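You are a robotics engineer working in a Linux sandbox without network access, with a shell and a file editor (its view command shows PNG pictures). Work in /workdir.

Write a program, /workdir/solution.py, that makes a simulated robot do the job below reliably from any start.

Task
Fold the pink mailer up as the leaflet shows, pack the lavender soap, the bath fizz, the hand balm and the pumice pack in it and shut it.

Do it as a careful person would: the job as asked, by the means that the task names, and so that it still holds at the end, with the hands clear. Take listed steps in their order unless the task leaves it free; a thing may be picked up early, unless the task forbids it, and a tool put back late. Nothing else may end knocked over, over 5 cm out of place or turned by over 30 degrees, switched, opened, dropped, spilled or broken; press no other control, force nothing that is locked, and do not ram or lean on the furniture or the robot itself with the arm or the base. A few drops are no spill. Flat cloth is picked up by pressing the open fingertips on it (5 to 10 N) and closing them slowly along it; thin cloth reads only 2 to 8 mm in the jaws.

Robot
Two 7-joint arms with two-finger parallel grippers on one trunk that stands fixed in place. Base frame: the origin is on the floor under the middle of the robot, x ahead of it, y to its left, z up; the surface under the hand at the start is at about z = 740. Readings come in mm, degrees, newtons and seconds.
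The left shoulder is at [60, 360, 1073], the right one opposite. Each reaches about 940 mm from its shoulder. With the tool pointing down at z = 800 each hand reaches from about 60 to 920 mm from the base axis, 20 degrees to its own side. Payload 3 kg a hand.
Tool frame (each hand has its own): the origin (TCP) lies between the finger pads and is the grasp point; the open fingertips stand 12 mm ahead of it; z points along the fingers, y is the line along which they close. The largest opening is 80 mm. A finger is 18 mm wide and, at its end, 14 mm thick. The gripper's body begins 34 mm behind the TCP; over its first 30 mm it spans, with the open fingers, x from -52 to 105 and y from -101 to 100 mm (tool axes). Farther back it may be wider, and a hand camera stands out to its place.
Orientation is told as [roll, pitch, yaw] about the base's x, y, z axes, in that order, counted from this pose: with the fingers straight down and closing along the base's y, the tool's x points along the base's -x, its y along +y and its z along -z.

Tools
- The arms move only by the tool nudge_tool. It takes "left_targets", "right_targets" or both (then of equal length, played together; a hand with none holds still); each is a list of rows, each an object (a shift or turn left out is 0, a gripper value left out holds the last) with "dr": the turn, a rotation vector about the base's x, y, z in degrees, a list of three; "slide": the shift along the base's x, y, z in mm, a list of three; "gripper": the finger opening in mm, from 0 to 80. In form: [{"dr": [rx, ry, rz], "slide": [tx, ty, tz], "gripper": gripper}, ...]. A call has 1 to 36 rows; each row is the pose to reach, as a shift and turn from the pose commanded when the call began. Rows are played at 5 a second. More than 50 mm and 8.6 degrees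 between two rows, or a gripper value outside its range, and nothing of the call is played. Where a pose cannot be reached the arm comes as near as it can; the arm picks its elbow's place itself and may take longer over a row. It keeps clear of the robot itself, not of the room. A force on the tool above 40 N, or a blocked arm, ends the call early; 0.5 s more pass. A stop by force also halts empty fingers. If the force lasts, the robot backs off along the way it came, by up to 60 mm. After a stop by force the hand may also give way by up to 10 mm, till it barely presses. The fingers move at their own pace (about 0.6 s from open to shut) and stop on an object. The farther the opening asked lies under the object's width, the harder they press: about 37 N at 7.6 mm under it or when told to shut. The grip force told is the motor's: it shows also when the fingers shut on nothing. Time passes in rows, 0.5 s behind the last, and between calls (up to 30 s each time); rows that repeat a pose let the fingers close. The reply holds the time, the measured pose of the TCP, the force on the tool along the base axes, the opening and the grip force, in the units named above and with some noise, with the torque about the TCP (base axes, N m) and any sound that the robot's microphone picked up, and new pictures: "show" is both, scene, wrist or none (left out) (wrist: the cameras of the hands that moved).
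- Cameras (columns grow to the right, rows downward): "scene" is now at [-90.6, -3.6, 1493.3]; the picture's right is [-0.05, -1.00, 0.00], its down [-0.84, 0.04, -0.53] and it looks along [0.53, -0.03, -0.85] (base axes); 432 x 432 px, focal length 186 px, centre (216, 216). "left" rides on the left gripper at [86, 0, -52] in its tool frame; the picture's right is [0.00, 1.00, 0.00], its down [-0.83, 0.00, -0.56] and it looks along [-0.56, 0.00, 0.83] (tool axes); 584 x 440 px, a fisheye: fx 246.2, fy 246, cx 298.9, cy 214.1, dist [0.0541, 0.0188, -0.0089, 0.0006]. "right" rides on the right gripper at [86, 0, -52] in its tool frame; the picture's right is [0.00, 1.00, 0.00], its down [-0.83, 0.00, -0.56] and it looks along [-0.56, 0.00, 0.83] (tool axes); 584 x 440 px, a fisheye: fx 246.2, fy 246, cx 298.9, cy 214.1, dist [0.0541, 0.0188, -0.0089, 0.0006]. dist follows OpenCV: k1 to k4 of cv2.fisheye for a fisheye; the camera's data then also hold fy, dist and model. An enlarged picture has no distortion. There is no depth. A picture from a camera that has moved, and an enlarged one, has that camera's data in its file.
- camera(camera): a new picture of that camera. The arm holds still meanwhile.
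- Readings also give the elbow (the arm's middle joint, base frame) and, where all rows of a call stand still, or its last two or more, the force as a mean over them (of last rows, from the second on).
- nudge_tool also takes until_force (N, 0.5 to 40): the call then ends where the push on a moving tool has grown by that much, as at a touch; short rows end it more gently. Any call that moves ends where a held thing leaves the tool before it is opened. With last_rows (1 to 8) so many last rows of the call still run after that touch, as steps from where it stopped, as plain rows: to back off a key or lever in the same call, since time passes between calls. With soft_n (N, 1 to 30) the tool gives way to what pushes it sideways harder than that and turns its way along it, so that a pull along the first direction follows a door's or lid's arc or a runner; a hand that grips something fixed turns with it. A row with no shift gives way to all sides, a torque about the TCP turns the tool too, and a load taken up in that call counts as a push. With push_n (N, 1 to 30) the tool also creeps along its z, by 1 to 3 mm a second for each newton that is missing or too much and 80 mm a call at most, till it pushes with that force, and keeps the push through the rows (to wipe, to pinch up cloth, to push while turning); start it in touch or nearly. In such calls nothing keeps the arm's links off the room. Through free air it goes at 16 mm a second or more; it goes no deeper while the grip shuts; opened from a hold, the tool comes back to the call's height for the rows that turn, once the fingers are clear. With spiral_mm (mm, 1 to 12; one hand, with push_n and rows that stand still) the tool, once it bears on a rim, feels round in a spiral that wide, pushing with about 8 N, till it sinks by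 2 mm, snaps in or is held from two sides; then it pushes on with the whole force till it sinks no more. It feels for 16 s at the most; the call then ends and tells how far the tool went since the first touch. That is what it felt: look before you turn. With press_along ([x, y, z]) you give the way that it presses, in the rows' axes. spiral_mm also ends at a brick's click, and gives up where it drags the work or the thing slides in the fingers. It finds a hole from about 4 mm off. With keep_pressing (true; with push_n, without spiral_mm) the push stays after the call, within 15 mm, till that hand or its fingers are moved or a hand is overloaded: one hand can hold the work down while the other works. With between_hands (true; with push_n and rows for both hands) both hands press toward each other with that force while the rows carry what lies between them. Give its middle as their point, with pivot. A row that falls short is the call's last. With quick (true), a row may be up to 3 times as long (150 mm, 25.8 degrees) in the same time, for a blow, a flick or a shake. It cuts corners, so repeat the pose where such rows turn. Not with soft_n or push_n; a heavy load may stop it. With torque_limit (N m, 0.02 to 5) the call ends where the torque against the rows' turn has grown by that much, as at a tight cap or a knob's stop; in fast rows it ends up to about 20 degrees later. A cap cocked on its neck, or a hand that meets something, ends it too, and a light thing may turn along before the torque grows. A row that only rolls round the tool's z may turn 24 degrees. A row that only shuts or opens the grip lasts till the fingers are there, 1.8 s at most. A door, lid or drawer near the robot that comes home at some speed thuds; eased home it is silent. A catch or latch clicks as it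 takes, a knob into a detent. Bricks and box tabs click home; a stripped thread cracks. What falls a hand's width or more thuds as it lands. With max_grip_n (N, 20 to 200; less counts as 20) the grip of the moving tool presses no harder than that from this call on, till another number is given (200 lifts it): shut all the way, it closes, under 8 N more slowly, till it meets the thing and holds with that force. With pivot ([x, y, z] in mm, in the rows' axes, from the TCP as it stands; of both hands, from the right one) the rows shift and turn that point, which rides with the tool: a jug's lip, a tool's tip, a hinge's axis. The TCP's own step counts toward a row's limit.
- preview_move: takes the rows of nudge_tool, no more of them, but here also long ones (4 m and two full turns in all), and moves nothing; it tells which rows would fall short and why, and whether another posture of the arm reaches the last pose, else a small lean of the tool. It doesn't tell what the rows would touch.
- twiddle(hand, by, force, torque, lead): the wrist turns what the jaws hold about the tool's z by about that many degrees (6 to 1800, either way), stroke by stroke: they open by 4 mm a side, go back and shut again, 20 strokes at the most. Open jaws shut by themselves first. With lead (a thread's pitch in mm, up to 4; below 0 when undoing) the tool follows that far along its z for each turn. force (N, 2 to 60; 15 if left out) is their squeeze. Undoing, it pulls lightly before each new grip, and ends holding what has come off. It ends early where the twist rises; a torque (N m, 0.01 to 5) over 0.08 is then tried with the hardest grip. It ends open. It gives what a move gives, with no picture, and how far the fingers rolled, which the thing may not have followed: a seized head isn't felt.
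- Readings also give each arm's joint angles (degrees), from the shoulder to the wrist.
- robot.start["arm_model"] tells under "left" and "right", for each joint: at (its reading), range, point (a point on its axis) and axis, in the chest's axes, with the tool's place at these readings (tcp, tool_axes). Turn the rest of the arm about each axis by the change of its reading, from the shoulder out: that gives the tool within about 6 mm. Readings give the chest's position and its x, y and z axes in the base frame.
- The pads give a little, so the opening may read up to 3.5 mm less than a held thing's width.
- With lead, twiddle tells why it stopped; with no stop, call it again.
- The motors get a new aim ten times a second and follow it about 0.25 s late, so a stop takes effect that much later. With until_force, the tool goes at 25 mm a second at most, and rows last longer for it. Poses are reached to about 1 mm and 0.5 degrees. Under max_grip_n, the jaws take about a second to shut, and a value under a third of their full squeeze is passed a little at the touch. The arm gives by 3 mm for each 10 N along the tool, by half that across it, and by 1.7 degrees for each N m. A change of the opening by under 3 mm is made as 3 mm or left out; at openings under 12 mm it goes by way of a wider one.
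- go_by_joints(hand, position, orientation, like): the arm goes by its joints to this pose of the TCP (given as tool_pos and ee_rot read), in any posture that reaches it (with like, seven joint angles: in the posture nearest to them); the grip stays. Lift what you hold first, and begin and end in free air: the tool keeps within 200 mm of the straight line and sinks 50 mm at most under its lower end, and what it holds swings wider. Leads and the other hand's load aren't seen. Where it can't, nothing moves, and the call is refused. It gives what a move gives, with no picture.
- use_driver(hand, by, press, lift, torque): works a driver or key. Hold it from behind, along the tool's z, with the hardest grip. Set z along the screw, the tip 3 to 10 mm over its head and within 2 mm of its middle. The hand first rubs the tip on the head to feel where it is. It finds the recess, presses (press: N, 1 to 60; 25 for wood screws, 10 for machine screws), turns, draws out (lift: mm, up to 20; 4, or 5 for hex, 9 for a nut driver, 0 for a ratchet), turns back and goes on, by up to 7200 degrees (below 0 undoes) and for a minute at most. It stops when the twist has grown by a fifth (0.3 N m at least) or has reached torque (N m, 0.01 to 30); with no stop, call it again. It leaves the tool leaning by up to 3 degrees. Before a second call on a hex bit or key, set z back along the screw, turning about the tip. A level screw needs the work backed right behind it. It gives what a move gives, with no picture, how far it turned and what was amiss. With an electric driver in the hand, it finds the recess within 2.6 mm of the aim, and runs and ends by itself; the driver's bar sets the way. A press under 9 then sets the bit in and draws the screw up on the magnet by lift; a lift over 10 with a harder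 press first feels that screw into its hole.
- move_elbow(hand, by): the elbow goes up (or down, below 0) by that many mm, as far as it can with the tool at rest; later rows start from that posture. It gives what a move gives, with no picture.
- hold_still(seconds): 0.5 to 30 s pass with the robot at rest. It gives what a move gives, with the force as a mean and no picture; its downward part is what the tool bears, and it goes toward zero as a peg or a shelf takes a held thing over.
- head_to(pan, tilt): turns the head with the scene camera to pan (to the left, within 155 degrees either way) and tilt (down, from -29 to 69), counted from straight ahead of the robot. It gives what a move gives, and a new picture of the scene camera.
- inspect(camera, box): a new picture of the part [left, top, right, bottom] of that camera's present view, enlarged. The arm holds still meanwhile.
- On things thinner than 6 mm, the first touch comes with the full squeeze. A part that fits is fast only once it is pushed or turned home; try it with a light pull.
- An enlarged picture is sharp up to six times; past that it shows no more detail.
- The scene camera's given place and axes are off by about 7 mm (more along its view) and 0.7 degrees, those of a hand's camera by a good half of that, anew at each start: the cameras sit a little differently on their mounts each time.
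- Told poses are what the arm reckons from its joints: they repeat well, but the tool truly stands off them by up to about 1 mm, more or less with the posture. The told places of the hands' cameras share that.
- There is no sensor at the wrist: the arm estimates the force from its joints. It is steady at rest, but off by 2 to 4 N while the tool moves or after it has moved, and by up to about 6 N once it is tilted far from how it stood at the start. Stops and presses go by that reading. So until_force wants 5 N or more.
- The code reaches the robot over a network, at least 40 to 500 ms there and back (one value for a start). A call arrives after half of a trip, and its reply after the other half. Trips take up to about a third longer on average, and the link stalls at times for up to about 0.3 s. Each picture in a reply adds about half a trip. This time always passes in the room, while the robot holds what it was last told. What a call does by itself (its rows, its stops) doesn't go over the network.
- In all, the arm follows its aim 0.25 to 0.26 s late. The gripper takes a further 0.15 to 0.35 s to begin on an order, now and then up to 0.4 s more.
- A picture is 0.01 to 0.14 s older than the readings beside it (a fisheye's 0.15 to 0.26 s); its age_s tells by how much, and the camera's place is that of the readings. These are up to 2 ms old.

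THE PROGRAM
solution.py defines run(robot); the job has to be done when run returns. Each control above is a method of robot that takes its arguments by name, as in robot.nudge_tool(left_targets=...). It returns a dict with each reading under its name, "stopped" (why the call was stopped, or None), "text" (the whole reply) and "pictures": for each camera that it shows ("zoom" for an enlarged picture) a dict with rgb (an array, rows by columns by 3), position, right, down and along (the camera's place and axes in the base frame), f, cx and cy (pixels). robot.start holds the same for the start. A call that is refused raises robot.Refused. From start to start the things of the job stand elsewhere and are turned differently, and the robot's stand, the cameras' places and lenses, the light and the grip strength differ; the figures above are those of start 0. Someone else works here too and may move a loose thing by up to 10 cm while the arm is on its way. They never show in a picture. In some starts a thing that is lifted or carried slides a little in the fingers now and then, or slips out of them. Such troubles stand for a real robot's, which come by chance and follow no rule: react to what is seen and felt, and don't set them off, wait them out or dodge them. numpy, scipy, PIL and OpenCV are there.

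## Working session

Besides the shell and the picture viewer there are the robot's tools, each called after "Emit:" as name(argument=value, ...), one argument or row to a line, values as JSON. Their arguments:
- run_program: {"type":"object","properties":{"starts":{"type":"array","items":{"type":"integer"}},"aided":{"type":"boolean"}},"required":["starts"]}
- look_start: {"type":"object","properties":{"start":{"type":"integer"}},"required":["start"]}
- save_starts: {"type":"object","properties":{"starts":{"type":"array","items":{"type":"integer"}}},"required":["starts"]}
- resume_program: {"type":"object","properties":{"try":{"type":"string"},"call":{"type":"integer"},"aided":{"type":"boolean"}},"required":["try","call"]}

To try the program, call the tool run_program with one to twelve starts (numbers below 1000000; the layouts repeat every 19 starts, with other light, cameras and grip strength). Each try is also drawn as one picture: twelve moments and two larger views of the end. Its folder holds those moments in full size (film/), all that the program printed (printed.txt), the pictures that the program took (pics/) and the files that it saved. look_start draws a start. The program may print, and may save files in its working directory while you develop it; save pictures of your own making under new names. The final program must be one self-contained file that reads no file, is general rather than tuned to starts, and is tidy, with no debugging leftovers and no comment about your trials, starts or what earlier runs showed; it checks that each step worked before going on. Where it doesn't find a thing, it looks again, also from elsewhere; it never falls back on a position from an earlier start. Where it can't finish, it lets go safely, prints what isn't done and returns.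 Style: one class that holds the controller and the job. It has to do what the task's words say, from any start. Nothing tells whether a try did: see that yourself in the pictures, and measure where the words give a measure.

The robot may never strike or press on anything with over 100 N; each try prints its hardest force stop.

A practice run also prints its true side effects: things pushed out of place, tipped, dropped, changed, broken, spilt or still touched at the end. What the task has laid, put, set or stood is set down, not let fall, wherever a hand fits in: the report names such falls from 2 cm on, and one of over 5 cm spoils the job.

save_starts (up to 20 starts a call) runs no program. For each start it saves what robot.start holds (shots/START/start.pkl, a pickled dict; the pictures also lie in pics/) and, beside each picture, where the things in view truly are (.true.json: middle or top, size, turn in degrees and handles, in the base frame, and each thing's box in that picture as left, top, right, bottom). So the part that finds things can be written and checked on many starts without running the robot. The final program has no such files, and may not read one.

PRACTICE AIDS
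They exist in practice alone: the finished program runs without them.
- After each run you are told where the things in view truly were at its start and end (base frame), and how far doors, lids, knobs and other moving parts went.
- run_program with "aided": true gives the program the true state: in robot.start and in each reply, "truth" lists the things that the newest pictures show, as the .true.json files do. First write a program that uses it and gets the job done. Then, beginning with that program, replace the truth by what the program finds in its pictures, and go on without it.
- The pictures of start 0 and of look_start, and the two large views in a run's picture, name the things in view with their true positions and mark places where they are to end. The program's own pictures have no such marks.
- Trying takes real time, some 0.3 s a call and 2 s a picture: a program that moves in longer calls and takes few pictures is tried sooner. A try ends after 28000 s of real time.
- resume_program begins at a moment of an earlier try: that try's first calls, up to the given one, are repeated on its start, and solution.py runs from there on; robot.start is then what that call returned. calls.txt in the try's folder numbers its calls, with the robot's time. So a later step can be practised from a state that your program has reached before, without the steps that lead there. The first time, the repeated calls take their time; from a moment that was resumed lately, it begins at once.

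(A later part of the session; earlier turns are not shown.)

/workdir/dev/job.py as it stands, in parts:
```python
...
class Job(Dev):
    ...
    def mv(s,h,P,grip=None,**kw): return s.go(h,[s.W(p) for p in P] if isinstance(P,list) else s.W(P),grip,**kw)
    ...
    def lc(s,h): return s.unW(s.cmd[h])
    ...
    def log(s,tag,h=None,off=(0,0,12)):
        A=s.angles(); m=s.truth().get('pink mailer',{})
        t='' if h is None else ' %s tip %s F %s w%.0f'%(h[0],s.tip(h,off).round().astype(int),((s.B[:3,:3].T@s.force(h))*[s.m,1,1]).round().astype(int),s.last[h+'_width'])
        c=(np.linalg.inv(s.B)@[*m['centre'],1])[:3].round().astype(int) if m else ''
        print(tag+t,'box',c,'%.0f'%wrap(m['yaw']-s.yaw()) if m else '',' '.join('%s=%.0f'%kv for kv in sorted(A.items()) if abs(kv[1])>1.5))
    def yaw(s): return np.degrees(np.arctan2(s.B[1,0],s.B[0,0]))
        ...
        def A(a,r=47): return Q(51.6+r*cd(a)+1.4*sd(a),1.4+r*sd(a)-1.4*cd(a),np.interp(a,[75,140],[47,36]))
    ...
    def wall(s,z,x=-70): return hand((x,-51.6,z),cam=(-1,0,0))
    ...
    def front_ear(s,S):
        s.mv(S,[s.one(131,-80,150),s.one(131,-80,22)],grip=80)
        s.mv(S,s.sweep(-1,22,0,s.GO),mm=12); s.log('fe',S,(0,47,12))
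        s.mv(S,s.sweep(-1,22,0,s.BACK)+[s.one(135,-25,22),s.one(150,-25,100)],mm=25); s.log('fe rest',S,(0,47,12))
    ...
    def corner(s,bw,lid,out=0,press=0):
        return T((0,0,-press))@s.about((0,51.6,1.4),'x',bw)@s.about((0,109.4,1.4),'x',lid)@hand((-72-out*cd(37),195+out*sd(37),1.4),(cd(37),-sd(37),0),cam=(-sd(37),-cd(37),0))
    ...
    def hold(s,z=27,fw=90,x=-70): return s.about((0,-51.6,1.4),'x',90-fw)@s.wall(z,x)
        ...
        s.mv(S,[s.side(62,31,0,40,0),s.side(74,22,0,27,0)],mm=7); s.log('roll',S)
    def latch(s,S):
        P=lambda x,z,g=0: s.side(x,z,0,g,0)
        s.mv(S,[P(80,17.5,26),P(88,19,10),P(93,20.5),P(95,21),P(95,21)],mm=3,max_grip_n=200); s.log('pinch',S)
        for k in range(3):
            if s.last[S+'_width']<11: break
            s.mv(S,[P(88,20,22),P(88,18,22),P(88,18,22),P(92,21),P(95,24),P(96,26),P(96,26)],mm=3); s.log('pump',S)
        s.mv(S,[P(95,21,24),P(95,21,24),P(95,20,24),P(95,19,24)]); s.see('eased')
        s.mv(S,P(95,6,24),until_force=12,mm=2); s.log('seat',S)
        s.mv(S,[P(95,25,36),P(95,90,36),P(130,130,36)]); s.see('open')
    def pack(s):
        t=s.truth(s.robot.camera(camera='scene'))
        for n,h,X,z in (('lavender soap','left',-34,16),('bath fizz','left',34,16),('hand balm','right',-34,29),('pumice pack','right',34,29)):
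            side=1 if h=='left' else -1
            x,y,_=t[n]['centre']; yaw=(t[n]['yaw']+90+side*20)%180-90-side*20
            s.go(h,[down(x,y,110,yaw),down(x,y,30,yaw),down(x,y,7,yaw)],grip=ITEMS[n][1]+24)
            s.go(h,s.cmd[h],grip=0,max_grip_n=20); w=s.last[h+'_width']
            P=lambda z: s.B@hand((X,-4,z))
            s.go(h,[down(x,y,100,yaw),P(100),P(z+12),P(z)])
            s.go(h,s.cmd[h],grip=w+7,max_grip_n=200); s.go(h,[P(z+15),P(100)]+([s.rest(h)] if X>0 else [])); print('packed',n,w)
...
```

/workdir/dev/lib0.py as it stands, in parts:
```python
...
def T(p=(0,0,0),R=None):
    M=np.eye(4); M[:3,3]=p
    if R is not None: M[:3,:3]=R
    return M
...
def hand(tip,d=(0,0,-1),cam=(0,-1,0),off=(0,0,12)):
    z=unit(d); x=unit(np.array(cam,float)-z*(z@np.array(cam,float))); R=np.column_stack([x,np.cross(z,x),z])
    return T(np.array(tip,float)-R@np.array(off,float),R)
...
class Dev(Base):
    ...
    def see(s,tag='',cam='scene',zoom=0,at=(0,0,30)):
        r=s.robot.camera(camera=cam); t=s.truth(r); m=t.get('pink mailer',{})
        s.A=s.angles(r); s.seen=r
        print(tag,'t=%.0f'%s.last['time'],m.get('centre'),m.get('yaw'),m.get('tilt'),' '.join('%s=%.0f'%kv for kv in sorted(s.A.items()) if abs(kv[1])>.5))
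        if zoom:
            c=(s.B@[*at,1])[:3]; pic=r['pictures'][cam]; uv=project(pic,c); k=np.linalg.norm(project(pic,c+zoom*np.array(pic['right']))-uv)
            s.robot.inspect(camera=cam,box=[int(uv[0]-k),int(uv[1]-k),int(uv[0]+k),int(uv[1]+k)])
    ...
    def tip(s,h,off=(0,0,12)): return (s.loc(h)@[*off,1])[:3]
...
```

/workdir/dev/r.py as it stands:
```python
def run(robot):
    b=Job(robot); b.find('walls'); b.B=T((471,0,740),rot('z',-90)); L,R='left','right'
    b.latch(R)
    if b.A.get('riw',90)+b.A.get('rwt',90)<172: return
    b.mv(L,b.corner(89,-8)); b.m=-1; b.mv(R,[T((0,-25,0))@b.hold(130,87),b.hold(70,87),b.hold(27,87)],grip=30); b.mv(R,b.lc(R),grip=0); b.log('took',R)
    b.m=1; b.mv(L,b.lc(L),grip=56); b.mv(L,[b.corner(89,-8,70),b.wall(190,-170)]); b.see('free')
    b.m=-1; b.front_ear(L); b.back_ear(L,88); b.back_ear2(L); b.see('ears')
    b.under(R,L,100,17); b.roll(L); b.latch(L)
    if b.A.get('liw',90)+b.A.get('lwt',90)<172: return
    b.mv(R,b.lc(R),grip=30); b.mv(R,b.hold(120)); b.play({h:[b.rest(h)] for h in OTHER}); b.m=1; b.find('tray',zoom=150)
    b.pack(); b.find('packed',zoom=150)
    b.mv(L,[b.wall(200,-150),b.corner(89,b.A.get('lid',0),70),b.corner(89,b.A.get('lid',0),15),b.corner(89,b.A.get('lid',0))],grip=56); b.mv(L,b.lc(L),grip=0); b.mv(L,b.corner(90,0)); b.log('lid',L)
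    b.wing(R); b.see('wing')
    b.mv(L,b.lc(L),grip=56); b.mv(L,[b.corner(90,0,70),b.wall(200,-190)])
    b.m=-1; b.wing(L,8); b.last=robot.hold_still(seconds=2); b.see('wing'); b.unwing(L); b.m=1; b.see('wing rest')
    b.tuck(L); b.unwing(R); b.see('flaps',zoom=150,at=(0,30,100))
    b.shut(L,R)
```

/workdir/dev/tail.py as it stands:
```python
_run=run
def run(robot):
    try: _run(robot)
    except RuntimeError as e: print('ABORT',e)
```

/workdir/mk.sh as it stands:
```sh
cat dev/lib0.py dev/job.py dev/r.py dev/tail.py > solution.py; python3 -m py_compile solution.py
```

Emit:
resume_program(
  try="047_start11",
  call=90,
  aided=true,
)

```text
start 11: the program ran to its end; ended at 299 s after 36 calls; force stops 1, the hardest at 56 N; side effects: gift box front is still touched; gift box right inner is still touched; picture: runs/049_start11/film.png
truly, at the start (base frame, mm): pink mailer middle [482.0, -4.0, 741.0], turned -88.0 degrees; lavender soap middle [384.0, 219.0, 749.0], turned 143.0 degrees; pink mailer inside top [486.0, -4.0, 743.0], turned -88.0 degrees; bath fizz middle [403.0, 371.0, 749.0], turned -88.0 degrees; hand balm middle [430.0, -338.0, 749.0], turned -157.0 degrees; pumice pack middle [571.0, -418.0, 749.0], turned -167.0 degrees; pink mailer right inner wall middle [488.0, -195.0, 741.0], turned to -0.0 degrees (shut 90.0, open 0.0); pink mailer right wall top middle [487.0, -164.0, 741.0], turned to -0.0 degrees (shut 90.0, open 0.0); pink mailer right outer wall middle [486.0, -132.0, 741.0], turned to -0.0 degrees (shut 90.0, open 0.0); pink mailer left inner wall middle [476.0, 187.0, 741.0], turned to -0.0 degrees (shut 90.0, open 0.0); pink mailer left wall top middle [477.0, 156.0, 741.0], turned to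 -0.0 degrees (shut 90.0, open 0.0); pink mailer right back ear middle [565.0, -119.0, 741.0], turned to 0.0 degrees (shut 90.0, open 0.0); pink mailer right front ear middle [407.0, -124.0, 741.0], turned to -0.0 degrees (shut 90.0, open 0.0); pink mailer left back ear middle [558.0, 116.0, 741.0], turned to 0.0 degrees (shut 90.0, open 0.0); pink mailer left outer wall middle [478.0, 123.0, 741.0], turned to -0.0 degrees (shut 90.0, open 0.0); pink mailer left lid wing middle [639.0, 109.0, 741.0], turned to 0.0 degrees (shut 90.0, open 0.0)
truly, at the end (base frame, mm): pink mailer middle [471.0, 37.0, 791.0], turned -88.0 degrees; lavender soap middle [479.0, 470.0, 749.0], turned -180.0 degrees; pink mailer inside top [475.0, 37.0, 793.0], turned -88.0 degrees; bath fizz middle [569.0, 470.0, 749.0], turned 0.0 degrees; hand balm middle [481.0, -470.0, 749.0], turned 180.0 degrees; pumice pack middle [571.0, -418.0, 749.0], turned -167.0 degrees; pink mailer left outer wall middle [468.0, 116.0, 858.0], turned to 89.6 degrees (shut 90.0, open 0.0); pink mailer left front ear middle [438.0, 112.0, 855.0], turned to 89.4 degrees (shut 90.0, open 0.0); pink mailer right front ear middle [444.0, -62.0, 778.0], turned to 89.4 degrees (shut 90.0, open 0.0); pink mailer left back ear middle [498.0, 114.0, 857.0], turned to 89.4 degrees (shut 90.0, open 0.0); pink mailer right inner wall middle [474.0, -59.0, 781.0], turned to 90.3 degrees (shut 90.0, open 0.0); pink mailer right outer wall middle [474.0, -64.0, 778.0], turned to 89.5 degrees (shut 90.0, open 0.0); pink mailer right wall top middle [474.0, -73.0, 806.0], turned to 90.1 degrees (shut 90.0, open 0.0); pink mailer front wall middle [418.0, 25.0, 816.0], turned to 87.7 degrees (shut 90.0, open 0.0); pink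 mailer left lid wing middle [505.0, 77.0, 930.0], turned to 78.3 degrees (shut 90.0, open 0.0); pink mailer back wall middle [523.0, 27.0, 819.0], turned to 88.2 degrees (shut 90.0, open 0.0)
truly, parts that move: pink mailer right inner wall turns from 90 (shut) to 0 (open) degrees: -0 at the start, -0 to 110.3 on the way, 90.3 at the end; pink mailer right wall top turns from 90 (shut) to 0 (open) degrees: -0 at the start, -0 to 98.4 on the way, 90.1 at the end; pink mailer right outer wall turns from 90 (shut) to 0 (open) degrees: -0 at the start, -0 to 90.4 on the way, 89.5 at the end; pink mailer left inner wall turns from 90 (shut) to 0 (open) degrees: -0 at the start, -0.5 to 109.3 on the way, 98.4 at the end; pink mailer left wall top turns from 90 (shut) to 0 (open) degrees: -0 at the start, -1.1 to 99.1 on the way, 80.8 at the end; pink mailer right back ear turns from 90 (shut) to 0 (open) degrees: 0 at the start, 0 to 0 on the way, 0 at the end; pink mailer right front ear turns from 90 (shut) to 0 (open) degrees: -0 at the start, -0 to 89.9 on the way, 89.4 at the end; pink mailer left back ear turns from 90 (shut) to 0 (open) degrees: 0 at the start, -1 to 127.5 on the way, 89.4 at the end
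0 14] 0 fw=88 lfe=167 rfe=89 riw=90 row=90 rwt=90
fe rest l tip [149 -25  99] F [0 2 0] w80 box [ 6  0 13] 0 bw=90 fw=88 lfe=86 rfe=89 riw=90 row=90 rwt=90
low l tip [131  80  25] F [-2  1  1] w0 box [ 6  0 13] 0 fw=88 rfe=89 riw=90 row=90 rwt=90
be l tip [91 18 26] F [2 1 3] w0 box [ 8  1 12] -1 fw=85 lbe=93 lfe=86 low=-6 rfe=89 riw=90 row=90 rwt=90
be rest l tip [196  10 119] F [0 0 1] w0 box [ 5  0 17] 0 bw=90 fw=88 lbe=46 llw=32 rfe=89 riw=90 row=90 rwt=90
be2 l tip [72 24 26] F [2 0 2] w80 box [ 9  4 15] -3 fw=86 lbe=127 lfe=101 low=-2 rfe=89 riw=90 row=90 rwt=90
dwelt t=273 [475.0, -9.0, 755.0] -93.0 2 fw=86 lbe=128 lfe=100 low=-2 lwt=-1 rfe=89 riw=90 row=90 rwt=90
be2 rest l tip [149  10 100] F [0 0 1] w80 box [ 5  0 16] 0 fw=87 lbe=73 llw=32 low=-2 rfe=89 riw=90 row=90 rwt=90
ears t=276 [471.0, -5.0, 756.0] -90.0 1 bw=88 fw=87 lbe=73 llw=32 low=-2 lwt=-1 rfe=89 riw=90 row=90 rwt=90
tilt l tip [239 -10  53] F [-2  0  3] w0 box [14  0 49] 0 bw=88 fw=87 lid=-5 low=-2 rfe=89 riw=90 row=90 rwt=90
under l tip [194 -11  54] F [0 0 0] w0 box [14  0 49] 0 bw=88 fw=87 lfe=79 low=-2 rfe=89 riw=90 row=90 rwt=90
down l tip [177 -10  66] F [1 1 3] w0 box [ 6  1 16] 0 bw=88 fw=88 lbe=74 lfe=79 liw=14 low=20 lwt=17 rfe=89 riw=90 row=90 rwt=90
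roll l tip [ 81 -10  92] F [4 0 4] w49 box [ 7  0 13] -1 fw=88 lbe=86 lfe=87 liw=9 llw=143 low=67 lwt=68 rfe=89 riw=90 row=90 rwt=90
roll l tip [ 53 -10  47] F [0 0 5] w50 box [8 1 9] -1 fw=86 lbe=90 lfe=90 liw=18 llw=137 low=90 lwt=99 rfe=89 riw=90 row=90 rwt=90
roll l tip [ 84 -11  24] F [-4 -1  7] w28 box [7 1 9] -1 fw=86 lbe=90 lfe=90 liw=60 llw=136 low=90 lwt=99 rfe=89 riw=90 row=90 rwt=90
pinch l tip [ 90 -10  24] F [-4 -3  9] w10 box [7 1 9] -1 fw=87 lbe=90 lfe=90 liw=109 llw=124 low=90 lwt=71 rfe=89 riw=90 row=90 rwt=90
eased t=294 [471.0, -5.0, 749.0] -90.0 4 fw=87 lbe=89 lfe=89 liw=102 low=90 lwt=79 rfe=89 riw=90 row=90 rwt=90
  note: heard: click
seat l tip [ 99 -11  20] F [-2 -2  4] w24 box [5 0 9] 0 fw=88 lbe=89 lfe=89 liw=100 low=90 lwt=81 rfe=89 riw=90 row=90 rwt=89
  note: stopped in row 5 (left hand): the force on the tool passed its limit at 56 N (the readings are from after the stop); the commanded pose is now the measured one
 left [453.6, 119.1, 859.6] [0.8, 0.2, -0.8] err [0. 0. 0.] F [-2.5, -1.1, 2.8] w 36.0
 right [417.9, -49.2, 791.3] [-4.0, -2.5, 90.9] err [ 0.5 20.8 12.4] F [-2.9, 0.1, 1.2] w 2.7
[-29.9, 17.9, 57.6, 142.9, -30.9, 31.6, 52.8] [-18.1, 36.0, 50.3, 137.8, -66.8, 28.7, -2.9]
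ABORT short
```

```bash
cd /workdir; head -12 runs/049_start11/printed.txt | cut -c1-220;  cat runs/049_start11/calls.txt | tail -38 | tr '\n' ';'
```

```text
walls t=219 [471.0, 0.0, 742.0] -90.0 0 bw=91 fw=86 lid=3 rfe=90 riw=59 rlw=-1 row=90 rwt=98 tf=1
pinch r tip [95 -9 22] F [ 4 -1  2] w9 box [0 2 2] 0 bw=91 fw=85 lid=3 rfe=90 riw=110 row=90 rwt=70
  note: heard: click
eased t=224 [472.0, -3.0, 742.0] -90.0 0 bw=91 fw=88 lid=3 rfe=90 riw=100 rlw=-1 row=90 rwt=80 tf=1
seat r tip [105 -10  14] F [1 1 2] w24 box [3 1 2] 0 bw=91 fw=88 lid=3 rfe=89 riw=90 row=90 rwt=90
open t=229 [471.0, -7.0, 744.0] -90.0 2 bw=91 lbe=-1 lid=3 rfe=89 riw=90 rlw=-1 row=90 rwt=90 tf=1
took r tip [-71 -53  26] F [-4  0 -1] w3 box [ 6 -1  9] 0 bw=90 fw=85 lid=-6 rfe=89 riw=90 row=90 rwt=90
free t=241 [471.0, -6.0, 754.0] -90.0 2 bw=90 fw=88 lfe=-1 lid=-5 rfe=89 riw=90 rlw=-1 row=90 rwt=90
fe l tip [ 58 -31  22] F [0 0 2] w80 box [ 6  0 14] 0 fw=88 lfe=167 rfe=89 riw=90 row=90 rwt=90
fe rest l tip [149 -25  99] F [0 2 0] w80 box [ 6  0 13] 0 bw=90 fw=88 lfe=86 rfe=89 riw=90 row=90 rwt=90
low l tip [131  80  25] F [-2  1  1] w0 box [ 6  0 13] 0 fw=88 rfe=89 riw=90 row=90 rwt=90
be l tip [91 18 26] F [2 1 3] w0 box [ 8  1 12] -1 fw=85 lbe=93 lfe=86 low=-6 rfe=89 riw=90 row=90 rwt=90
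89 218.0 s nudge_tool;90 219.4 s nudge_tool;91 219.8 s camera;92 222.8 s nudge_tool;93 224.5 s nudge_tool;94 224.8 s camera;95 227.1 s nudge_tool;96 229.1 s nudge_tool;97 229.5 s camera;98 230.9 s nudge_tool;99 234.8 s nudge_tool;100 237.0 s nudge_tool;101 238.5 s nudge_tool;102 241.2 s nudge_tool;103 241.6 s camera;104 245.8 s nudge_tool;105 249.9 s nudge_tool;106 252.8 s nudge_tool;107 257.5 s nudge_tool;108 260.1 s nudge_tool;109 264.7 s nudge_tool;110 266.5 s nudge_tool;111 269.4 s nudge_tool;112 273.3 s hold_still;113 273.6 s camera;114 276.5 s nudge_tool;115 276.9 s camera;116 280.6 s nudge_tool;117 281.9 s nudge_tool;118 283.4 s nudge_tool;119 286.4 s nudge_tool;120 288.5 s nudge_tool;121 290.3 s nudge_tool;122 292.7 s nudge_tool;123 294.4 s nudge_tool;124 294.7 s camera;125 296.9 s nudge_tool;126 298.9 s nudge_tool;
```

View /workdir/runs/049_start11/film.png

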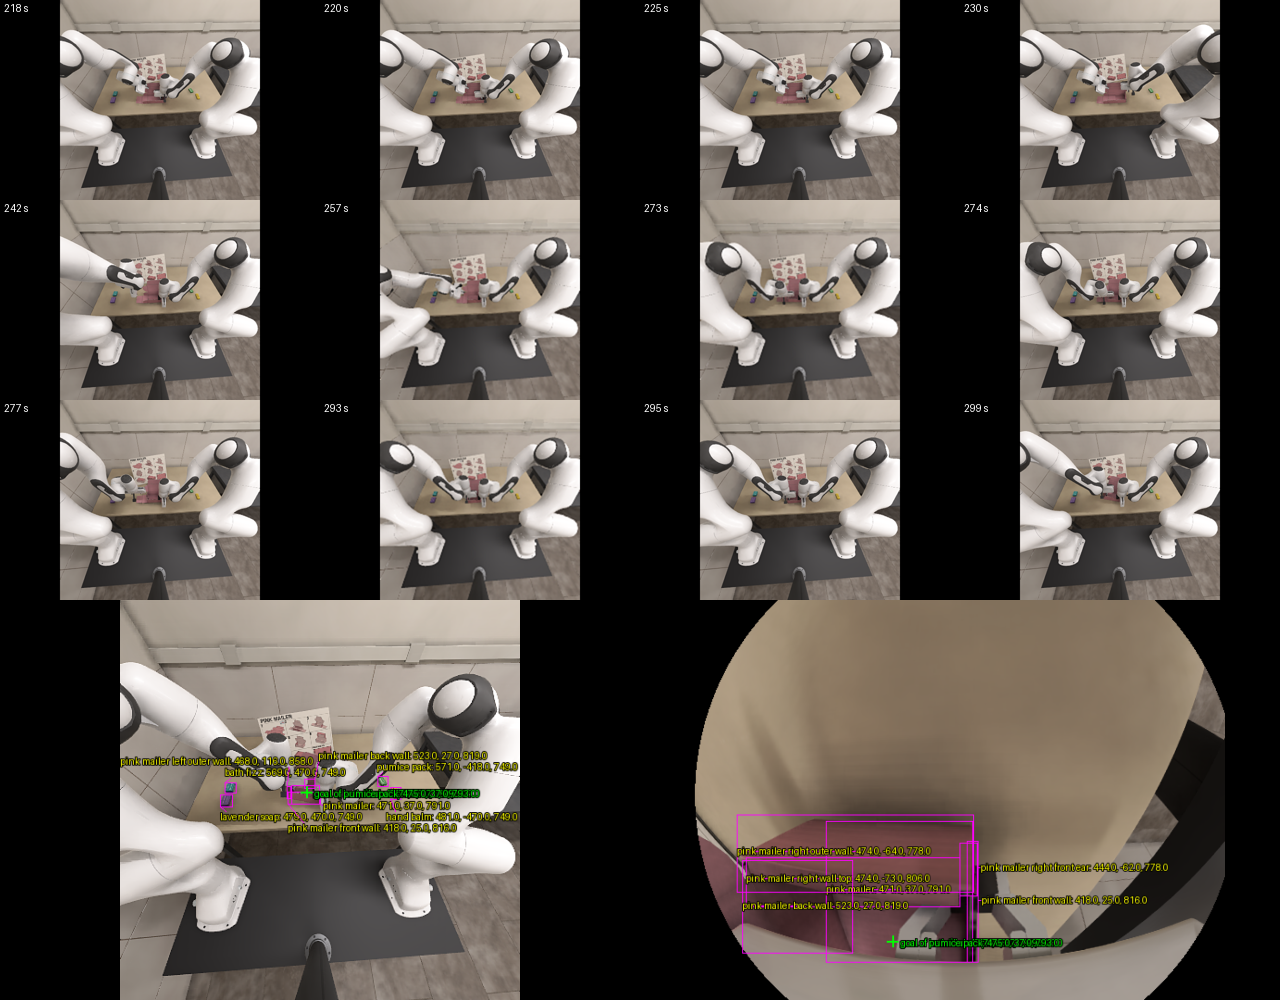

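```bash
cd /workdir; python3 - <<'E'
s=open('dev/job.py').read()
a=s.index('    def latch'); b=s.index('    def pack')
s=s[:a]+'''    def latch(s,S):
        P=lambda x,z,g=0: (hand((x,-10,z)),g)
        s.mv(S,[P(93,17.5,26),P(93,19,10),P(94,20.5),P(95,21),P(95,21)],mm=3,max_grip_n=200); s.log('pinch',S)
        for k in range(3):
            if s.last[S+'_width']<11: break
            s.mv(S,[P(95,20,24),P(95,18,24),P(95,18,24),P(95,19),P(95,21),P(95,23),P(95,23)],mm=3); s.log('pump',S)
        s.mv(S,[P(95,20,26),P(95,19,26),P(95,18,26)]); s.log('eased',S)
        s.mv(S,P(95,6,26),until_force=12,mm=2); s.log('seat',S)
        s.mv(S,[P(95,25,30),P(95,75,30),(hand((100,-25,110)),30)]); s.see('open')
'''+s[b:]
open('dev/job.py','w').write(s)
s=open('dev/r.py').read()
a=s.index("    b.mv(L,b.corner(89,-8))"); e=s.index("    b.m=-1; b.front_ear(L)")
s=s[:a]+"""    b.mv(L,b.corner(90,-1)); b.mv(L,b.lc(L),grip=56); b.mv(L,[b.corner(90,-1,70),b.wall(190,-170)])
    b.m=-1; b.mv(R,[T((0,-25,0))@b.hold(130,87),b.hold(70,87),b.hold(27,87)],grip=30); b.mv(R,b.lc(R),grip=0); b.log('took',R); b.see('took')
"""+s[e:]
open('dev/r.py','w').write(s)
E
sh mk.sh; python3 dev/mock.py
```

```text
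mock ok: 110 calls, 232 s
```

Emit:
resume_program(
  try="047_start11",
  call=90,
  aided=true,
)

```text
start 11: the program ran to its end; ended at 296 s after 35 calls; force stops 0; side effects: gift box front is still touched; gift box right inner is still touched; picture: runs/050_start11/film.png
truly, at the start (base frame, mm): pink mailer middle [482.0, -4.0, 741.0], turned -88.0 degrees; lavender soap middle [384.0, 219.0, 749.0], turned 143.0 degrees; pink mailer inside top [486.0, -4.0, 743.0], turned -88.0 degrees; bath fizz middle [403.0, 371.0, 749.0], turned -88.0 degrees; hand balm middle [430.0, -338.0, 749.0], turned -157.0 degrees; pumice pack middle [571.0, -418.0, 749.0], turned -167.0 degrees; pink mailer right inner wall middle [488.0, -195.0, 741.0], turned to -0.0 degrees (shut 90.0, open 0.0); pink mailer right wall top middle [487.0, -164.0, 741.0], turned to -0.0 degrees (shut 90.0, open 0.0); pink mailer right outer wall middle [486.0, -132.0, 741.0], turned to -0.0 degrees (shut 90.0, open 0.0); pink mailer left inner wall middle [476.0, 187.0, 741.0], turned to -0.0 degrees (shut 90.0, open 0.0); pink mailer left wall top middle [477.0, 156.0, 741.0], turned to -0.0 degrees (shut 90.0, open 0.0); pink mailer right back ear middle [565.0, -119.0, 741.0], turned to 0.0 degrees (shut 90.0, open 0.0); pink mailer right front ear middle [407.0, -124.0, 741.0], turned to -0.0 degrees (shut 90.0, open 0.0); pink mailer left back ear middle [558.0, 116.0, 741.0], turned to 0.0 degrees (shut 90.0, open 0.0); pink mailer left outer wall middle [478.0, 123.0, 741.0], turned to -0.0 degrees (shut 90.0, open 0.0); pink mailer left lid wing middle [639.0, 109.0, 741.0], turned to 0.0 degrees (shut 90.0, open 0.0)
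truly, at the end (base frame, mm): pink mailer middle [471.0, 1.0, 742.0], turned -90.0 degrees; lavender soap middle [479.0, 470.0, 749.0], turned -180.0 degrees; pink mailer inside top [475.0, 1.0, 744.0], turned -90.0 degrees; bath fizz middle [569.0, 470.0, 749.0], turned 0.0 degrees; hand balm middle [481.0, -470.0, 749.0], turned 180.0 degrees; pumice pack middle [571.0, -418.0, 749.0], turned -167.0 degrees; pink mailer right front ear middle [440.0, -94.0, 771.0], turned to 89.3 degrees (shut 90.0, open 0.0); pink mailer right inner wall middle [471.0, -83.0, 775.0], turned to 88.5 degrees (shut 90.0, open 0.0); pink mailer right outer wall middle [471.0, -98.0, 771.0], turned to 88.7 degrees (shut 90.0, open 0.0); pink mailer left inner wall middle [471.0, 111.0, 807.0], turned to 60.6 degrees (shut 90.0, open 0.0); pink mailer right wall top middle [471.0, -95.0, 801.0], turned to 74.2 degrees (shut 90.0, open 0.0); pink mailer front wall middle [418.0, 1.0, 771.0], turned to 86.9 degrees (shut 90.0, open 0.0); pink mailer left front ear middle [440.0, 98.0, 771.0], turned to 85.3 degrees (shut 90.0, open 0.0); pink mailer left lid wing middle [541.0, 109.0, 849.0], turned to 0.2 degrees (shut 90.0, open 0.0); pink mailer left outer wall middle [471.0, 118.0, 765.0], turned to 50.9 degrees (shut 90.0, open 0.0); pink mailer left back ear middle [505.0, 98.0, 773.0], turned to 84.6 degrees (shut 90.0, open 0.0)
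truly, parts that move: pink mailer right inner wall turns from 90 (shut) to 0 (open) degrees: -0 at the start, -0 to 109.4 on the way, 88.5 at the end; pink mailer right wall top turns from 90 (shut) to 0 (open) degrees: -0 at the start, -0 to 98.4 on the way, 74.2 at the end; pink mailer right outer wall turns from 90 (shut) to 0 (open) degrees: -0 at the start, -0 to 90.4 on the way, 88.7 at the end; pink mailer left inner wall turns from 90 (shut) to 0 (open) degrees: -0 at the start, -0 to 111.8 on the way, 60.6 at the end; pink mailer left wall top turns from 90 (shut) to 0 (open) degrees: -0 at the start, -0 to 74.2 on the way, 40.3 at the end; pink mailer right back ear turns from 90 (shut) to 0 (open) degrees: 0 at the start, 0 to 0 on the way, 0 at the end; pink mailer right front ear turns from 90 (shut) to 0 (open) degrees: -0 at the start, -0 to 89.9 on the way, 89.3 at the end; pink mailer left back ear turns from 90 (shut) to 0 (open) degrees: 0 at the start, -1 to 145.8 on the way, 84.6 at the end
70
seat r tip [94 -9 17] F [1 1 3] w26 box [0 2 2] 0 bw=91 fw=85 lid=3 rfe=90 riw=109 row=90 rwt=70
open t=227 [473.0, 0.0, 742.0] -90.0 0 fw=85 lbe=-1 lid=3 rfe=90 riw=109 rlw=-1 row=90 rwt=70 tf=1
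took r tip [-71 -54  26] F [-1  2  1] w3 box [-1  0  2] 0 bw=91 fw=87 lid=-3 rfe=90 riw=108 row=90 rwt=70
took t=238 [471.0, 1.0, 742.0] -90.0 0 bw=91 fw=87 lfe=-1 lid=-3 rfe=90 riw=108 rlw=-1 row=90 rwt=70
fe l tip [ 61 -31  21] F [-1  2  1] w80 box [-1 -1  2] 0 fw=87 lfe=164 rfe=90 riw=107 row=90 rwt=70
fe rest l tip [151 -24  99] F [-1  0  0] w80 box [-1  0  2] 0 bw=89 fw=87 lfe=85 rfe=90 riw=107 row=90 rwt=70
low l tip [134  81  25] F [-1  0  1] w0 box [-1  0  2] 0 fw=87 rfe=89 riw=107 row=90 rwt=70
be l tip [92 20 26] F [0 1 2] w0 box [0 0 2] 0 fw=87 lbe=115 lfe=85 rfe=89 riw=106 row=90 rwt=70
be rest l tip [198  11 120] F [0 0 1] w0 box [-1  0  2] 0 bw=88 fw=87 rfe=89 riw=106 row=90 rwt=70
be2 l tip [74 26 25] F [ 0 -2  2] w80 box [0 0 2] -1 fw=87 lbe=146 lfe=85 rfe=89 riw=105 row=90 rwt=70
dwelt t=271 [471.0, 0.0, 742.0] -90.0 0 fw=87 lbe=145 lfe=85 liw=1 lwt=1 rfe=89 riw=105 row=90 rwt=70
be2 rest l tip [151  12  99] F [-1  0  0] w80 box [-1  0  2] 0 fw=87 lbe=85 rfe=89 riw=94 row=89 rwt=69
ears t=275 [471.0, 1.0, 742.0] -90.0 0 bw=81 fw=87 lbe=85 liw=1 lwt=1 rfe=89 riw=94 row=89 rwt=69
tilt l tip [241  -9  54] F [1 1 2] w0 box [ 3 -1 34] 0 bw=81 fw=82 lid=-3 rfe=89 riw=92 row=89 rwt=71
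under l tip [197  -9  53] F [-1  0  0] w0 box [ 3 -1 34] 0 bw=81 fw=82 lbe=85 lfe=85 rfe=89 riw=91 row=89 rwt=71
down l tip [179  -8  66] F [ 2 -1  1] w0 box [0 0 2] 0 fw=87 lbe=85 lfe=85 liw=9 low=32 lwt=10 rfe=89 riw=90 row=89 rwt=73
roll l tip [84 -8 91] F [3 0 2] w49 box [0 0 2] 0 fw=87 lbe=90 lfe=90 liw=12 low=90 lwt=16 rfe=89 riw=90 row=89 rwt=73
roll l tip [56 -9 46] F [0 0 4] w50 box [-1  0  2] 0 fw=87 lbe=90 lfe=90 liw=44 low=90 lwt=71 rfe=89 riw=89 row=89 rwt=73
roll l tip [88 -9 21] F [-2  0  0] w27 box [-1  0  2] 0 bw=81 fw=87 lbe=90 lfe=90 liw=86 low=90 lwt=71 rfe=89 riw=89 row=89 rwt=74
pinch l tip [96 -9 21] F [ 0  1 -1] w9 box [-1 -1  3] 0 fw=87 lbe=90 lfe=90 liw=112 low=90 lwt=68 rfe=89 riw=89 row=89 rwt=74
eased l tip [95 -9 18] F [-1 -1  2] w26 box [-1  0  2] 0 fw=87 lbe=89 lfe=89 liw=104 low=89 lwt=64 rfe=89 riw=89 row=89 rwt=74
seat l tip [95 -9 17] F [ 0 -2  5] w26 box [-1  0  2] 0 fw=87 lbe=89 lfe=89 liw=94 low=89 lwt=74 rfe=89 riw=89 row=89 rwt=74
open t=295 [471.0, 1.0, 742.0] -90.0 0 fw=87 lfe=85 liw=61 low=51 lwt=40 rfe=89 riw=88 row=89 rwt=74
```

```bash
cd /workdir; head -5 runs/050_start11/printed.txt | cut -c1-220
```

```text
walls t=219 [471.0, 0.0, 742.0] -90.0 0 bw=91 fw=86 lid=3 rfe=90 riw=59 rlw=-1 row=90 rwt=98 tf=1
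pinch r tip [95 -9 22] F [ 5 -1  4] w9 box [0 2 1] 0 bw=91 fw=85 lid=3 rfe=90 riw=109 row=90 rwt=71
eased r tip [ 94 -10  18] F [1 1 1] w26 box [0 2 1] 0 bw=91 fw=85 lid=3 rfe=90 riw=109 row=90 rwt=70
seat r tip [94 -9 17] F [1 1 3] w26 box [0 2 2] 0 bw=91 fw=85 lid=3 rfe=90 riw=109 row=90 rwt=70
open t=227 [473.0, 0.0, 742.0] -90.0 0 fw=85 lbe=-1 lid=3 rfe=90 riw=109 rlw=-1 row=90 rwt=70 tf=1
```

```bash
cd /workdir; python3 - <<'E'
s=open('dev/job.py').read()
a=s.index('    def latch'); b=s.index('    def pack')
s=s[:a]+'''    def latch(s,S):
        P=lambda x,z,g=0: (hand((x,-10,z)),g)
        s.mv(S,[P(93,18,26),P(93,19,10),P(94,20.5),P(95,21),P(95,21)],mm=3,max_grip_n=200); s.log('pinch',S)
        for x,z in ((99.5,10),(101.5,8.5),(98,7.5)):
            s.mv(S,[P((95+x)/2,20.5,17),P(x,20,17),P(x,19,17)]); s.log('eased',S)
            s.mv(S,[P(x,z,17),P(x,z,17)],mm=2.5); s.log('seat',S)
            if s.tip(S)[2]<15.2: break
            s.mv(S,[P(x,19,17),P(95,19),P(95,20),P(95,21),P(95,21)],mm=4); s.log('again',S)
        s.mv(S,[P(97,16,30),P(95,20,30),P(95,25,30),P(95,75,30),(hand((100,-25,110)),30)]); s.see('open')
'''+s[b:]
open('dev/job.py','w').write(s)
s=open('dev/r.py').read()
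s=s.replace("if b.A.get('riw',90)+b.A.get('rwt',90)<172","if b.A.get('rwt',90)<78").replace("if b.A.get('liw',90)+b.A.get('lwt',90)<172","if b.A.get('lwt',90)<78")
open('dev/r.py','w').write(s)
E
sh mk.sh; python3 dev/mock.py
```

```text
mock ok: 110 calls, 232 s
```

Emit:
resume_program(
  try="047_start11",
  call=90,
  aided=true,
)

```text
start 11: the program ran to its end; ended at 243 s after 13 calls; force stops 0; side effects: gift box lid is still touched; gift box flap is still touched; gift box left dust is still touched; picture: runs/051_start11/film.png
truly, at the start (base frame, mm): pink mailer middle [482.0, -4.0, 741.0], turned -88.0 degrees; lavender soap middle [384.0, 219.0, 749.0], turned 143.0 degrees; pink mailer inside top [486.0, -4.0, 743.0], turned -88.0 degrees; bath fizz middle [403.0, 371.0, 749.0], turned -88.0 degrees; hand balm middle [430.0, -338.0, 749.0], turned -157.0 degrees; pumice pack middle [571.0, -418.0, 749.0], turned -167.0 degrees; pink mailer right inner wall middle [488.0, -195.0, 741.0], turned to -0.0 degrees (shut 90.0, open 0.0); pink mailer right wall top middle [487.0, -164.0, 741.0], turned to -0.0 degrees (shut 90.0, open 0.0); pink mailer right outer wall middle [486.0, -132.0, 741.0], turned to -0.0 degrees (shut 90.0, open 0.0); pink mailer left inner wall middle [476.0, 187.0, 741.0], turned to -0.0 degrees (shut 90.0, open 0.0); pink mailer left wall top middle [477.0, 156.0, 741.0], turned to -0.0 degrees (shut 90.0, open 0.0); pink mailer right back ear middle [565.0, -119.0, 741.0], turned to 0.0 degrees (shut 90.0, open 0.0); pink mailer right front ear middle [407.0, -124.0, 741.0], turned to -0.0 degrees (shut 90.0, open 0.0); pink mailer left back ear middle [558.0, 116.0, 741.0], turned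 to 0.0 degrees (shut 90.0, open 0.0); pink mailer left outer wall middle [478.0, 123.0, 741.0], turned to -0.0 degrees (shut 90.0, open 0.0); pink mailer left lid wing middle [639.0, 109.0, 741.0], turned to 0.0 degrees (shut 90.0, open 0.0)
truly, at the end (base frame, mm): pink mailer middle [472.0, -1.0, 742.0], turned -90.0 degrees; lavender soap middle [479.0, 470.0, 749.0], turned -180.0 degrees; pink mailer inside top [476.0, -1.0, 743.0], turned -90.0 degrees; bath fizz middle [569.0, 470.0, 749.0], turned 0.0 degrees; hand balm middle [481.0, -470.0, 749.0], turned 180.0 degrees; pumice pack middle [571.0, -418.0, 749.0], turned -167.0 degrees; pink mailer left lid wing middle [519.0, 107.0, 850.0], turned to 0.0 degrees (shut 90.0, open 0.0); pink mailer right inner wall middle [472.0, -106.0, 799.0], turned to 62.9 degrees (shut 90.0, open 0.0); pink mailer right lid wing middle [518.0, -109.0, 850.0], turned to -0.8 degrees (shut 90.0, open 0.0); pink mailer right wall top middle [472.0, -134.0, 790.0], turned to 54.1 degrees (shut 90.0, open 0.0); pink mailer tuck flap middle [512.0, -1.0, 924.0], turned to 0.9 degrees (shut 90.0, open 0.0); pink mailer lid middle [518.0, -1.0, 849.0], turned to 2.3 degrees (shut 90.0, open 0.0); pink mailer right front ear middle [441.0, -97.0, 771.0], turned to 86.4 degrees (shut 90.0, open 0.0); pink mailer right outer wall middle [472.0, -117.0, 764.0], turned to 51.4 degrees (shut 90.0, open 0.0); pink mailer left back ear middle [524.0, 116.0, 769.0], turned to -1.0 degrees (shut 90.0, open 0.0); pink mailer front wall middle [418.0, -1.0, 770.0], turned to 85.1 degrees (shut 90.0, open 0.0)
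truly, parts that move: pink mailer right inner wall turns from 90 (shut) to 0 (open) degrees: -0 at the start, -0 to 111.5 on the way, 62.9 at the end; pink mailer right wall top turns from 90 (shut) to 0 (open) degrees: -0 at the start, -0 to 98.4 on the way, 54.1 at the end; pink mailer right outer wall turns from 90 (shut) to 0 (open) degrees: -0 at the start, -0 to 90.4 on the way, 51.4 at the end; pink mailer left inner wall turns from 90 (shut) to 0 (open) degrees: -0 at the start, -0 to -0 on the way, -0 at the end; pink mailer left wall top turns from 90 (shut) to 0 (open) degrees: -0 at the start, -0 to -0 on the way, -0 at the end; pink mailer right back ear turns from 90 (shut) to 0 (open) degrees: 0 at the start, 0 to 0 on the way, 0 at the end; pink mailer right front ear turns from 90 (shut) to 0 (open) degrees: -0 at the start, -0 to 89.9 on the way, 86.4 at the end; pink mailer left back ear turns from 90 (shut) to 0 (open) degrees: 0 at the start, -1 to 0 on the way, -1 at the end
walls t=219 [471.0, 0.0, 742.0] -90.0 0 bw=91 fw=86 lid=3 rfe=90 riw=59 rlw=-1 row=90 rwt=98 tf=1
pinch r tip [95 -9 22] F [ 3 -2  5] w9 box [0 2 2] 0 bw=92 fw=85 lid=3 rfe=90 riw=110 row=90 rwt=70
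eased r tip [98 -9 20] F [-3  1  4] w18 box [2 2 1] 0 bw=91 fw=85 lid=3 rfe=89 riw=104 row=90 rwt=71
seat r tip [97 -9 17] F [-1 -2 18] w17 box [2 2 1] 0 bw=92 fw=85 lid=3 rfe=89 riw=103 row=90 rwt=71
again r tip [ 96 -10  20] F [ 3  1 -1] w9 box [0 1 3] 0 bw=91 fw=85 lid=4 rfe=90 riw=111 row=90 rwt=69
eased r tip [98 -9 21] F [-7  0  3] w18 box [2 2 2] 0 bw=91 fw=85 lid=3 rfe=89 riw=102 row=89 rwt=72
seat r tip [98 -9 16] F [-3 -3 22] w18 box [3 2 1] 0 bw=91 fw=85 lid=3 rfe=89 riw=102 row=89 rwt=72
again r tip [ 96 -10  19] F [ 3  3 -1] w9 box [0 2 3] 0 bw=92 fw=85 lid=4 rfe=90 riw=112 row=90 rwt=69
eased r tip [ 96 -10  20] F [0 1 2] w18 box [1 2 1] 0 bw=91 fw=85 lid=3 rfe=89 riw=102 row=89 rwt=72
seat r tip [ 96 -10  16] F [ 3 -3 24] w17 box [1 2 1] 0 bw=91 fw=85 lid=3 rfe=89 riw=101 row=89 rwt=72
again r tip [ 96 -11  19] F [ 3  2 -2] w9 box [0 1 3] 0 bw=91 fw=85 lid=4 rfe=90 riw=111 row=90 rwt=69
open t=242 [472.0, -1.0, 742.0] -90.0 0 fw=85 lbe=-1 lid=2 rfe=86 riw=63 rlw=-1 row=51 rwt=54 tf=1
```

```bash
cd /workdir; python3 - <<'E'
s=open('dev/job.py').read()
a=s.index('    def latch'); b=s.index('    def pack')
s=s[:a]+'''    def latch(s,S):
        P=lambda x,z,g=0: (hand((x,-10,z)),g)
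        s.mv(S,[P(93,18,26),P(93,19,10),P(94,20.5),P(95,21),P(95,21)],mm=3,max_grip_n=200); s.log('pinch',S)
        for x,z in ((104,10),(107,8.5),(101,7.5)):
            s.mv(S,[P(97,20),P(99,19),P((99+x)/2,18.5,18),P(x,18,18),P(x,17,18)],mm=5); s.log('eased',S)
            s.mv(S,[P(x,z,18),P(x,z,18)],mm=2.5); s.log('seat',S)
            if s.tip(S)[2]<15.2: break
            s.mv(S,[P(x,19,18),P(95,19),P(95,20),P(95,21),P(95,21)],mm=4); s.log('again',S)
        s.mv(S,[P(98,13,18),P(95,17,30),P(95,25,30),P(95,75,30),(hand((100,-25,110)),30)]); s.see('open')
'''+s[b:]
s=s.replace("' '.join('%s=%.0f'%kv for kv in sorted(A.items()) if abs(kv[1])>1.5))","' '.join(('%s=%.1f' if kv[0][1:] in ('iw','wt') else '%s=%.0f')%kv for kv in sorted(A.items()) if abs(kv[1])>1.5))")
open('dev/job.py','w').write(s)
E
sh mk.sh; python3 dev/mock.py
```

```text
mock ok: 110 calls, 232 s
```

Emit:
resume_program(
  try="047_start11",
  call=90,
  aided=true,
)

```text
start 11: the program ran to its end; ended at 244 s after 13 calls; force stops 0; side effects: gift box lid is still touched; gift box flap is still touched; gift box left dust is still touched; picture: runs/052_start11/film.png
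truly, at the start (base frame, mm): pink mailer middle [482.0, -4.0, 741.0], turned -88.0 degrees; lavender soap middle [384.0, 219.0, 749.0], turned 143.0 degrees; pink mailer inside top [486.0, -4.0, 743.0], turned -88.0 degrees; bath fizz middle [403.0, 371.0, 749.0], turned -88.0 degrees; hand balm middle [430.0, -338.0, 749.0], turned -157.0 degrees; pumice pack middle [571.0, -418.0, 749.0], turned -167.0 degrees; pink mailer right inner wall middle [488.0, -195.0, 741.0], turned to -0.0 degrees (shut 90.0, open 0.0); pink mailer right wall top middle [487.0, -164.0, 741.0], turned to -0.0 degrees (shut 90.0, open 0.0); pink mailer right outer wall middle [486.0, -132.0, 741.0], turned to -0.0 degrees (shut 90.0, open 0.0); pink mailer left inner wall middle [476.0, 187.0, 741.0], turned to -0.0 degrees (shut 90.0, open 0.0); pink mailer left wall top middle [477.0, 156.0, 741.0], turned to -0.0 degrees (shut 90.0, open 0.0); pink mailer right back ear middle [565.0, -119.0, 741.0], turned to 0.0 degrees (shut 90.0, open 0.0); pink mailer right front ear middle [407.0, -124.0, 741.0], turned to -0.0 degrees (shut 90.0, open 0.0); pink mailer left back ear middle [558.0, 116.0, 741.0], turned to 0.0 degrees (shut 90.0, open 0.0); pink mailer left outer wall middle [478.0, 123.0, 741.0], turned to -0.0 degrees (shut 90.0, open 0.0); pink mailer left lid wing middle [639.0, 109.0, 741.0], turned to 0.0 degrees (shut 90.0, open 0.0)
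truly, at the end (base frame, mm): pink mailer middle [472.0, -1.0, 742.0], turned -90.0 degrees; lavender soap middle [479.0, 470.0, 749.0], turned -180.0 degrees; pink mailer inside top [476.0, -1.0, 743.0], turned -90.0 degrees; bath fizz middle [569.0, 470.0, 749.0], turned 0.0 degrees; hand balm middle [481.0, -470.0, 749.0], turned 180.0 degrees; pumice pack middle [571.0, -418.0, 749.0], turned -167.0 degrees; pink mailer left lid wing middle [518.0, 107.0, 850.0], turned to -0.0 degrees (shut 90.0, open 0.0); pink mailer right inner wall middle [472.0, -106.0, 799.0], turned to 63.1 degrees (shut 90.0, open 0.0); pink mailer right lid wing middle [518.0, -109.0, 850.0], turned to -0.8 degrees (shut 90.0, open 0.0); pink mailer right wall top middle [472.0, -134.0, 790.0], turned to 53.9 degrees (shut 90.0, open 0.0); pink mailer tuck flap middle [512.0, -1.0, 924.0], turned to 1.0 degrees (shut 90.0, open 0.0); pink mailer lid middle [518.0, -1.0, 849.0], turned to 2.4 degrees (shut 90.0, open 0.0); pink mailer right front ear middle [440.0, -97.0, 771.0], turned to 86.0 degrees (shut 90.0, open 0.0); pink mailer right outer wall middle [472.0, -117.0, 764.0], turned to 51.4 degrees (shut 90.0, open 0.0); pink mailer left back ear middle [524.0, 116.0, 769.0], turned to -1.0 degrees (shut 90.0, open 0.0); pink mailer front wall middle [418.0, -1.0, 770.0], turned to 85.1 degrees (shut 90.0, open 0.0)
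truly, parts that move: pink mailer right inner wall turns from 90 (shut) to 0 (open) degrees: -0 at the start, -0 to 111.1 on the way, 63.1 at the end; pink mailer right wall top turns from 90 (shut) to 0 (open) degrees: -0 at the start, -0 to 98.4 on the way, 53.9 at the end; pink mailer right outer wall turns from 90 (shut) to 0 (open) degrees: -0 at the start, -0 to 90.4 on the way, 51.4 at the end; pink mailer left inner wall turns from 90 (shut) to 0 (open) degrees: -0 at the start, -0 to -0 on the way, -0 at the end; pink mailer left wall top turns from 90 (shut) to 0 (open) degrees: -0 at the start, -0 to -0 on the way, -0 at the end; pink mailer right back ear turns from 90 (shut) to 0 (open) degrees: 0 at the start, 0 to 0 on the way, 0 at the end; pink mailer right front ear turns from 90 (shut) to 0 (open) degrees: -0 at the start, -0 to 89.9 on the way, 86 at the end; pink mailer left back ear turns from 90 (shut) to 0 (open) degrees: 0 at the start, -1 to 0 on the way, -1 at the end
walls t=219 [471.0, 0.0, 742.0] -90.0 0 bw=91 fw=86 lid=3 rfe=90 riw=59 rlw=-1 row=90 rwt=98 tf=1
pinch r tip [95 -9 22] F [ 3 -2  5] w9 box [0 2 2] 0 bw=92 fw=85 lid=3 rfe=90 riw=110.5 row=90 rwt=69.6
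eased r tip [101  -9  19] F [-5  3  5] w19 box [3 2 1] 0 bw=92 fw=85 lid=3 rfe=89 riw=106.5 row=90 rwt=69.8
seat r tip [100  -9  17] F [-4 -1 16] w19 box [3 2 1] 0 bw=92 fw=85 lid=3 rfe=89 riw=106.3 row=90 rwt=70.1
again r tip [ 95 -10  19] F [ 5 -1 -3] w9 box [0 2 3] 0 bw=92 fw=85 lid=3 rfe=90 riw=110.4 row=90 rwt=69.6
eased r tip [103 -10  19] F [-6  2  4] w20 box [6 2 3] 0 bw=92 fw=85 lid=3 rfe=89 riw=105.8 row=90 rwt=70.0
seat r tip [103  -9  16] F [-4  0 21] w19 box [5 2 1] 1 bw=92 fw=85 lid=3 rfe=89 riw=105.8 row=90 rwt=70.2
again r tip [ 96 -10  19] F [6 0 0] w9 box [0 2 3] 0 bw=92 fw=85 lid=3 rfe=90 riw=110.4 row=90 rwt=69.7
eased r tip [ 99 -10  18] F [0 1 3] w19 box [3 2 2] 0 bw=92 fw=85 lid=3 rfe=89 riw=104.1 row=90 rwt=70.6
seat r tip [99 -9 17] F [ 2 -4 24] w19 box [3 2 1] 0 bw=92 fw=85 lid=3 rfe=89 riw=103.7 row=90 rwt=71.0
again r tip [ 95 -10  20] F [ 3  0 -1] w9 box [0 1 3] 0 bw=92 fw=85 lid=4 rfe=90 riw=111.1 row=90 rwt=68.9
open t=243 [472.0, -1.0, 742.0] -90.0 0 fw=85 lbe=-1 lid=2 rfe=86 riw=63 rlw=-1 row=51 rwt=54 tf=1
```

```bash
cd /workdir; python3 - <<'E'
s=open('dev/job.py').read()
a=s.index('    def latch'); b=s.index('    def pack')
s=s[:a]+'''    def latch(s,S):
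        P=lambda x,z,g=0: (hand((x,-10,z)),g)
        s.mv(S,[P(93,15,26),P(93,15.5,10),P(94,16.5),P(95,17.5),P(95,17.5)],mm=3,max_grip_n=200); s.log('pinch',S)
        for k in range(3):
            if k==2:
                s.mv(S,[P(107,18,24),P(107,18,24),P(107,17,24),P(107,16,24)]); s.log('jerk',S)
                s.mv(S,[P(107,10,24),P(107,10,24)],mm=2.5); s.log('seat',S); break
            s.mv(S,[P(95+4*k,10),P(95+4*k,10)],mm=2.5); s.log('load',S)
            s.mv(S,[P(95+4*k,10,18)]*3); s.log('seat',S)
            if s.tip(S)[2]<15.2: break
            s.mv(S,[P(95,17,18),P(95,17),P(95,17.5),P(95,18),P(95,18)],mm=4); s.log('again',S)
        s.mv(S,[P(95,17,30),P(95,25,30),P(95,75,30),(hand((100,-25,110)),30)]); s.see('open')
'''+s[b:]
open('dev/job.py','w').write(s)
E
sh mk.sh; python3 dev/mock.py
```

```text
mock ok: 110 calls, 231 s
```

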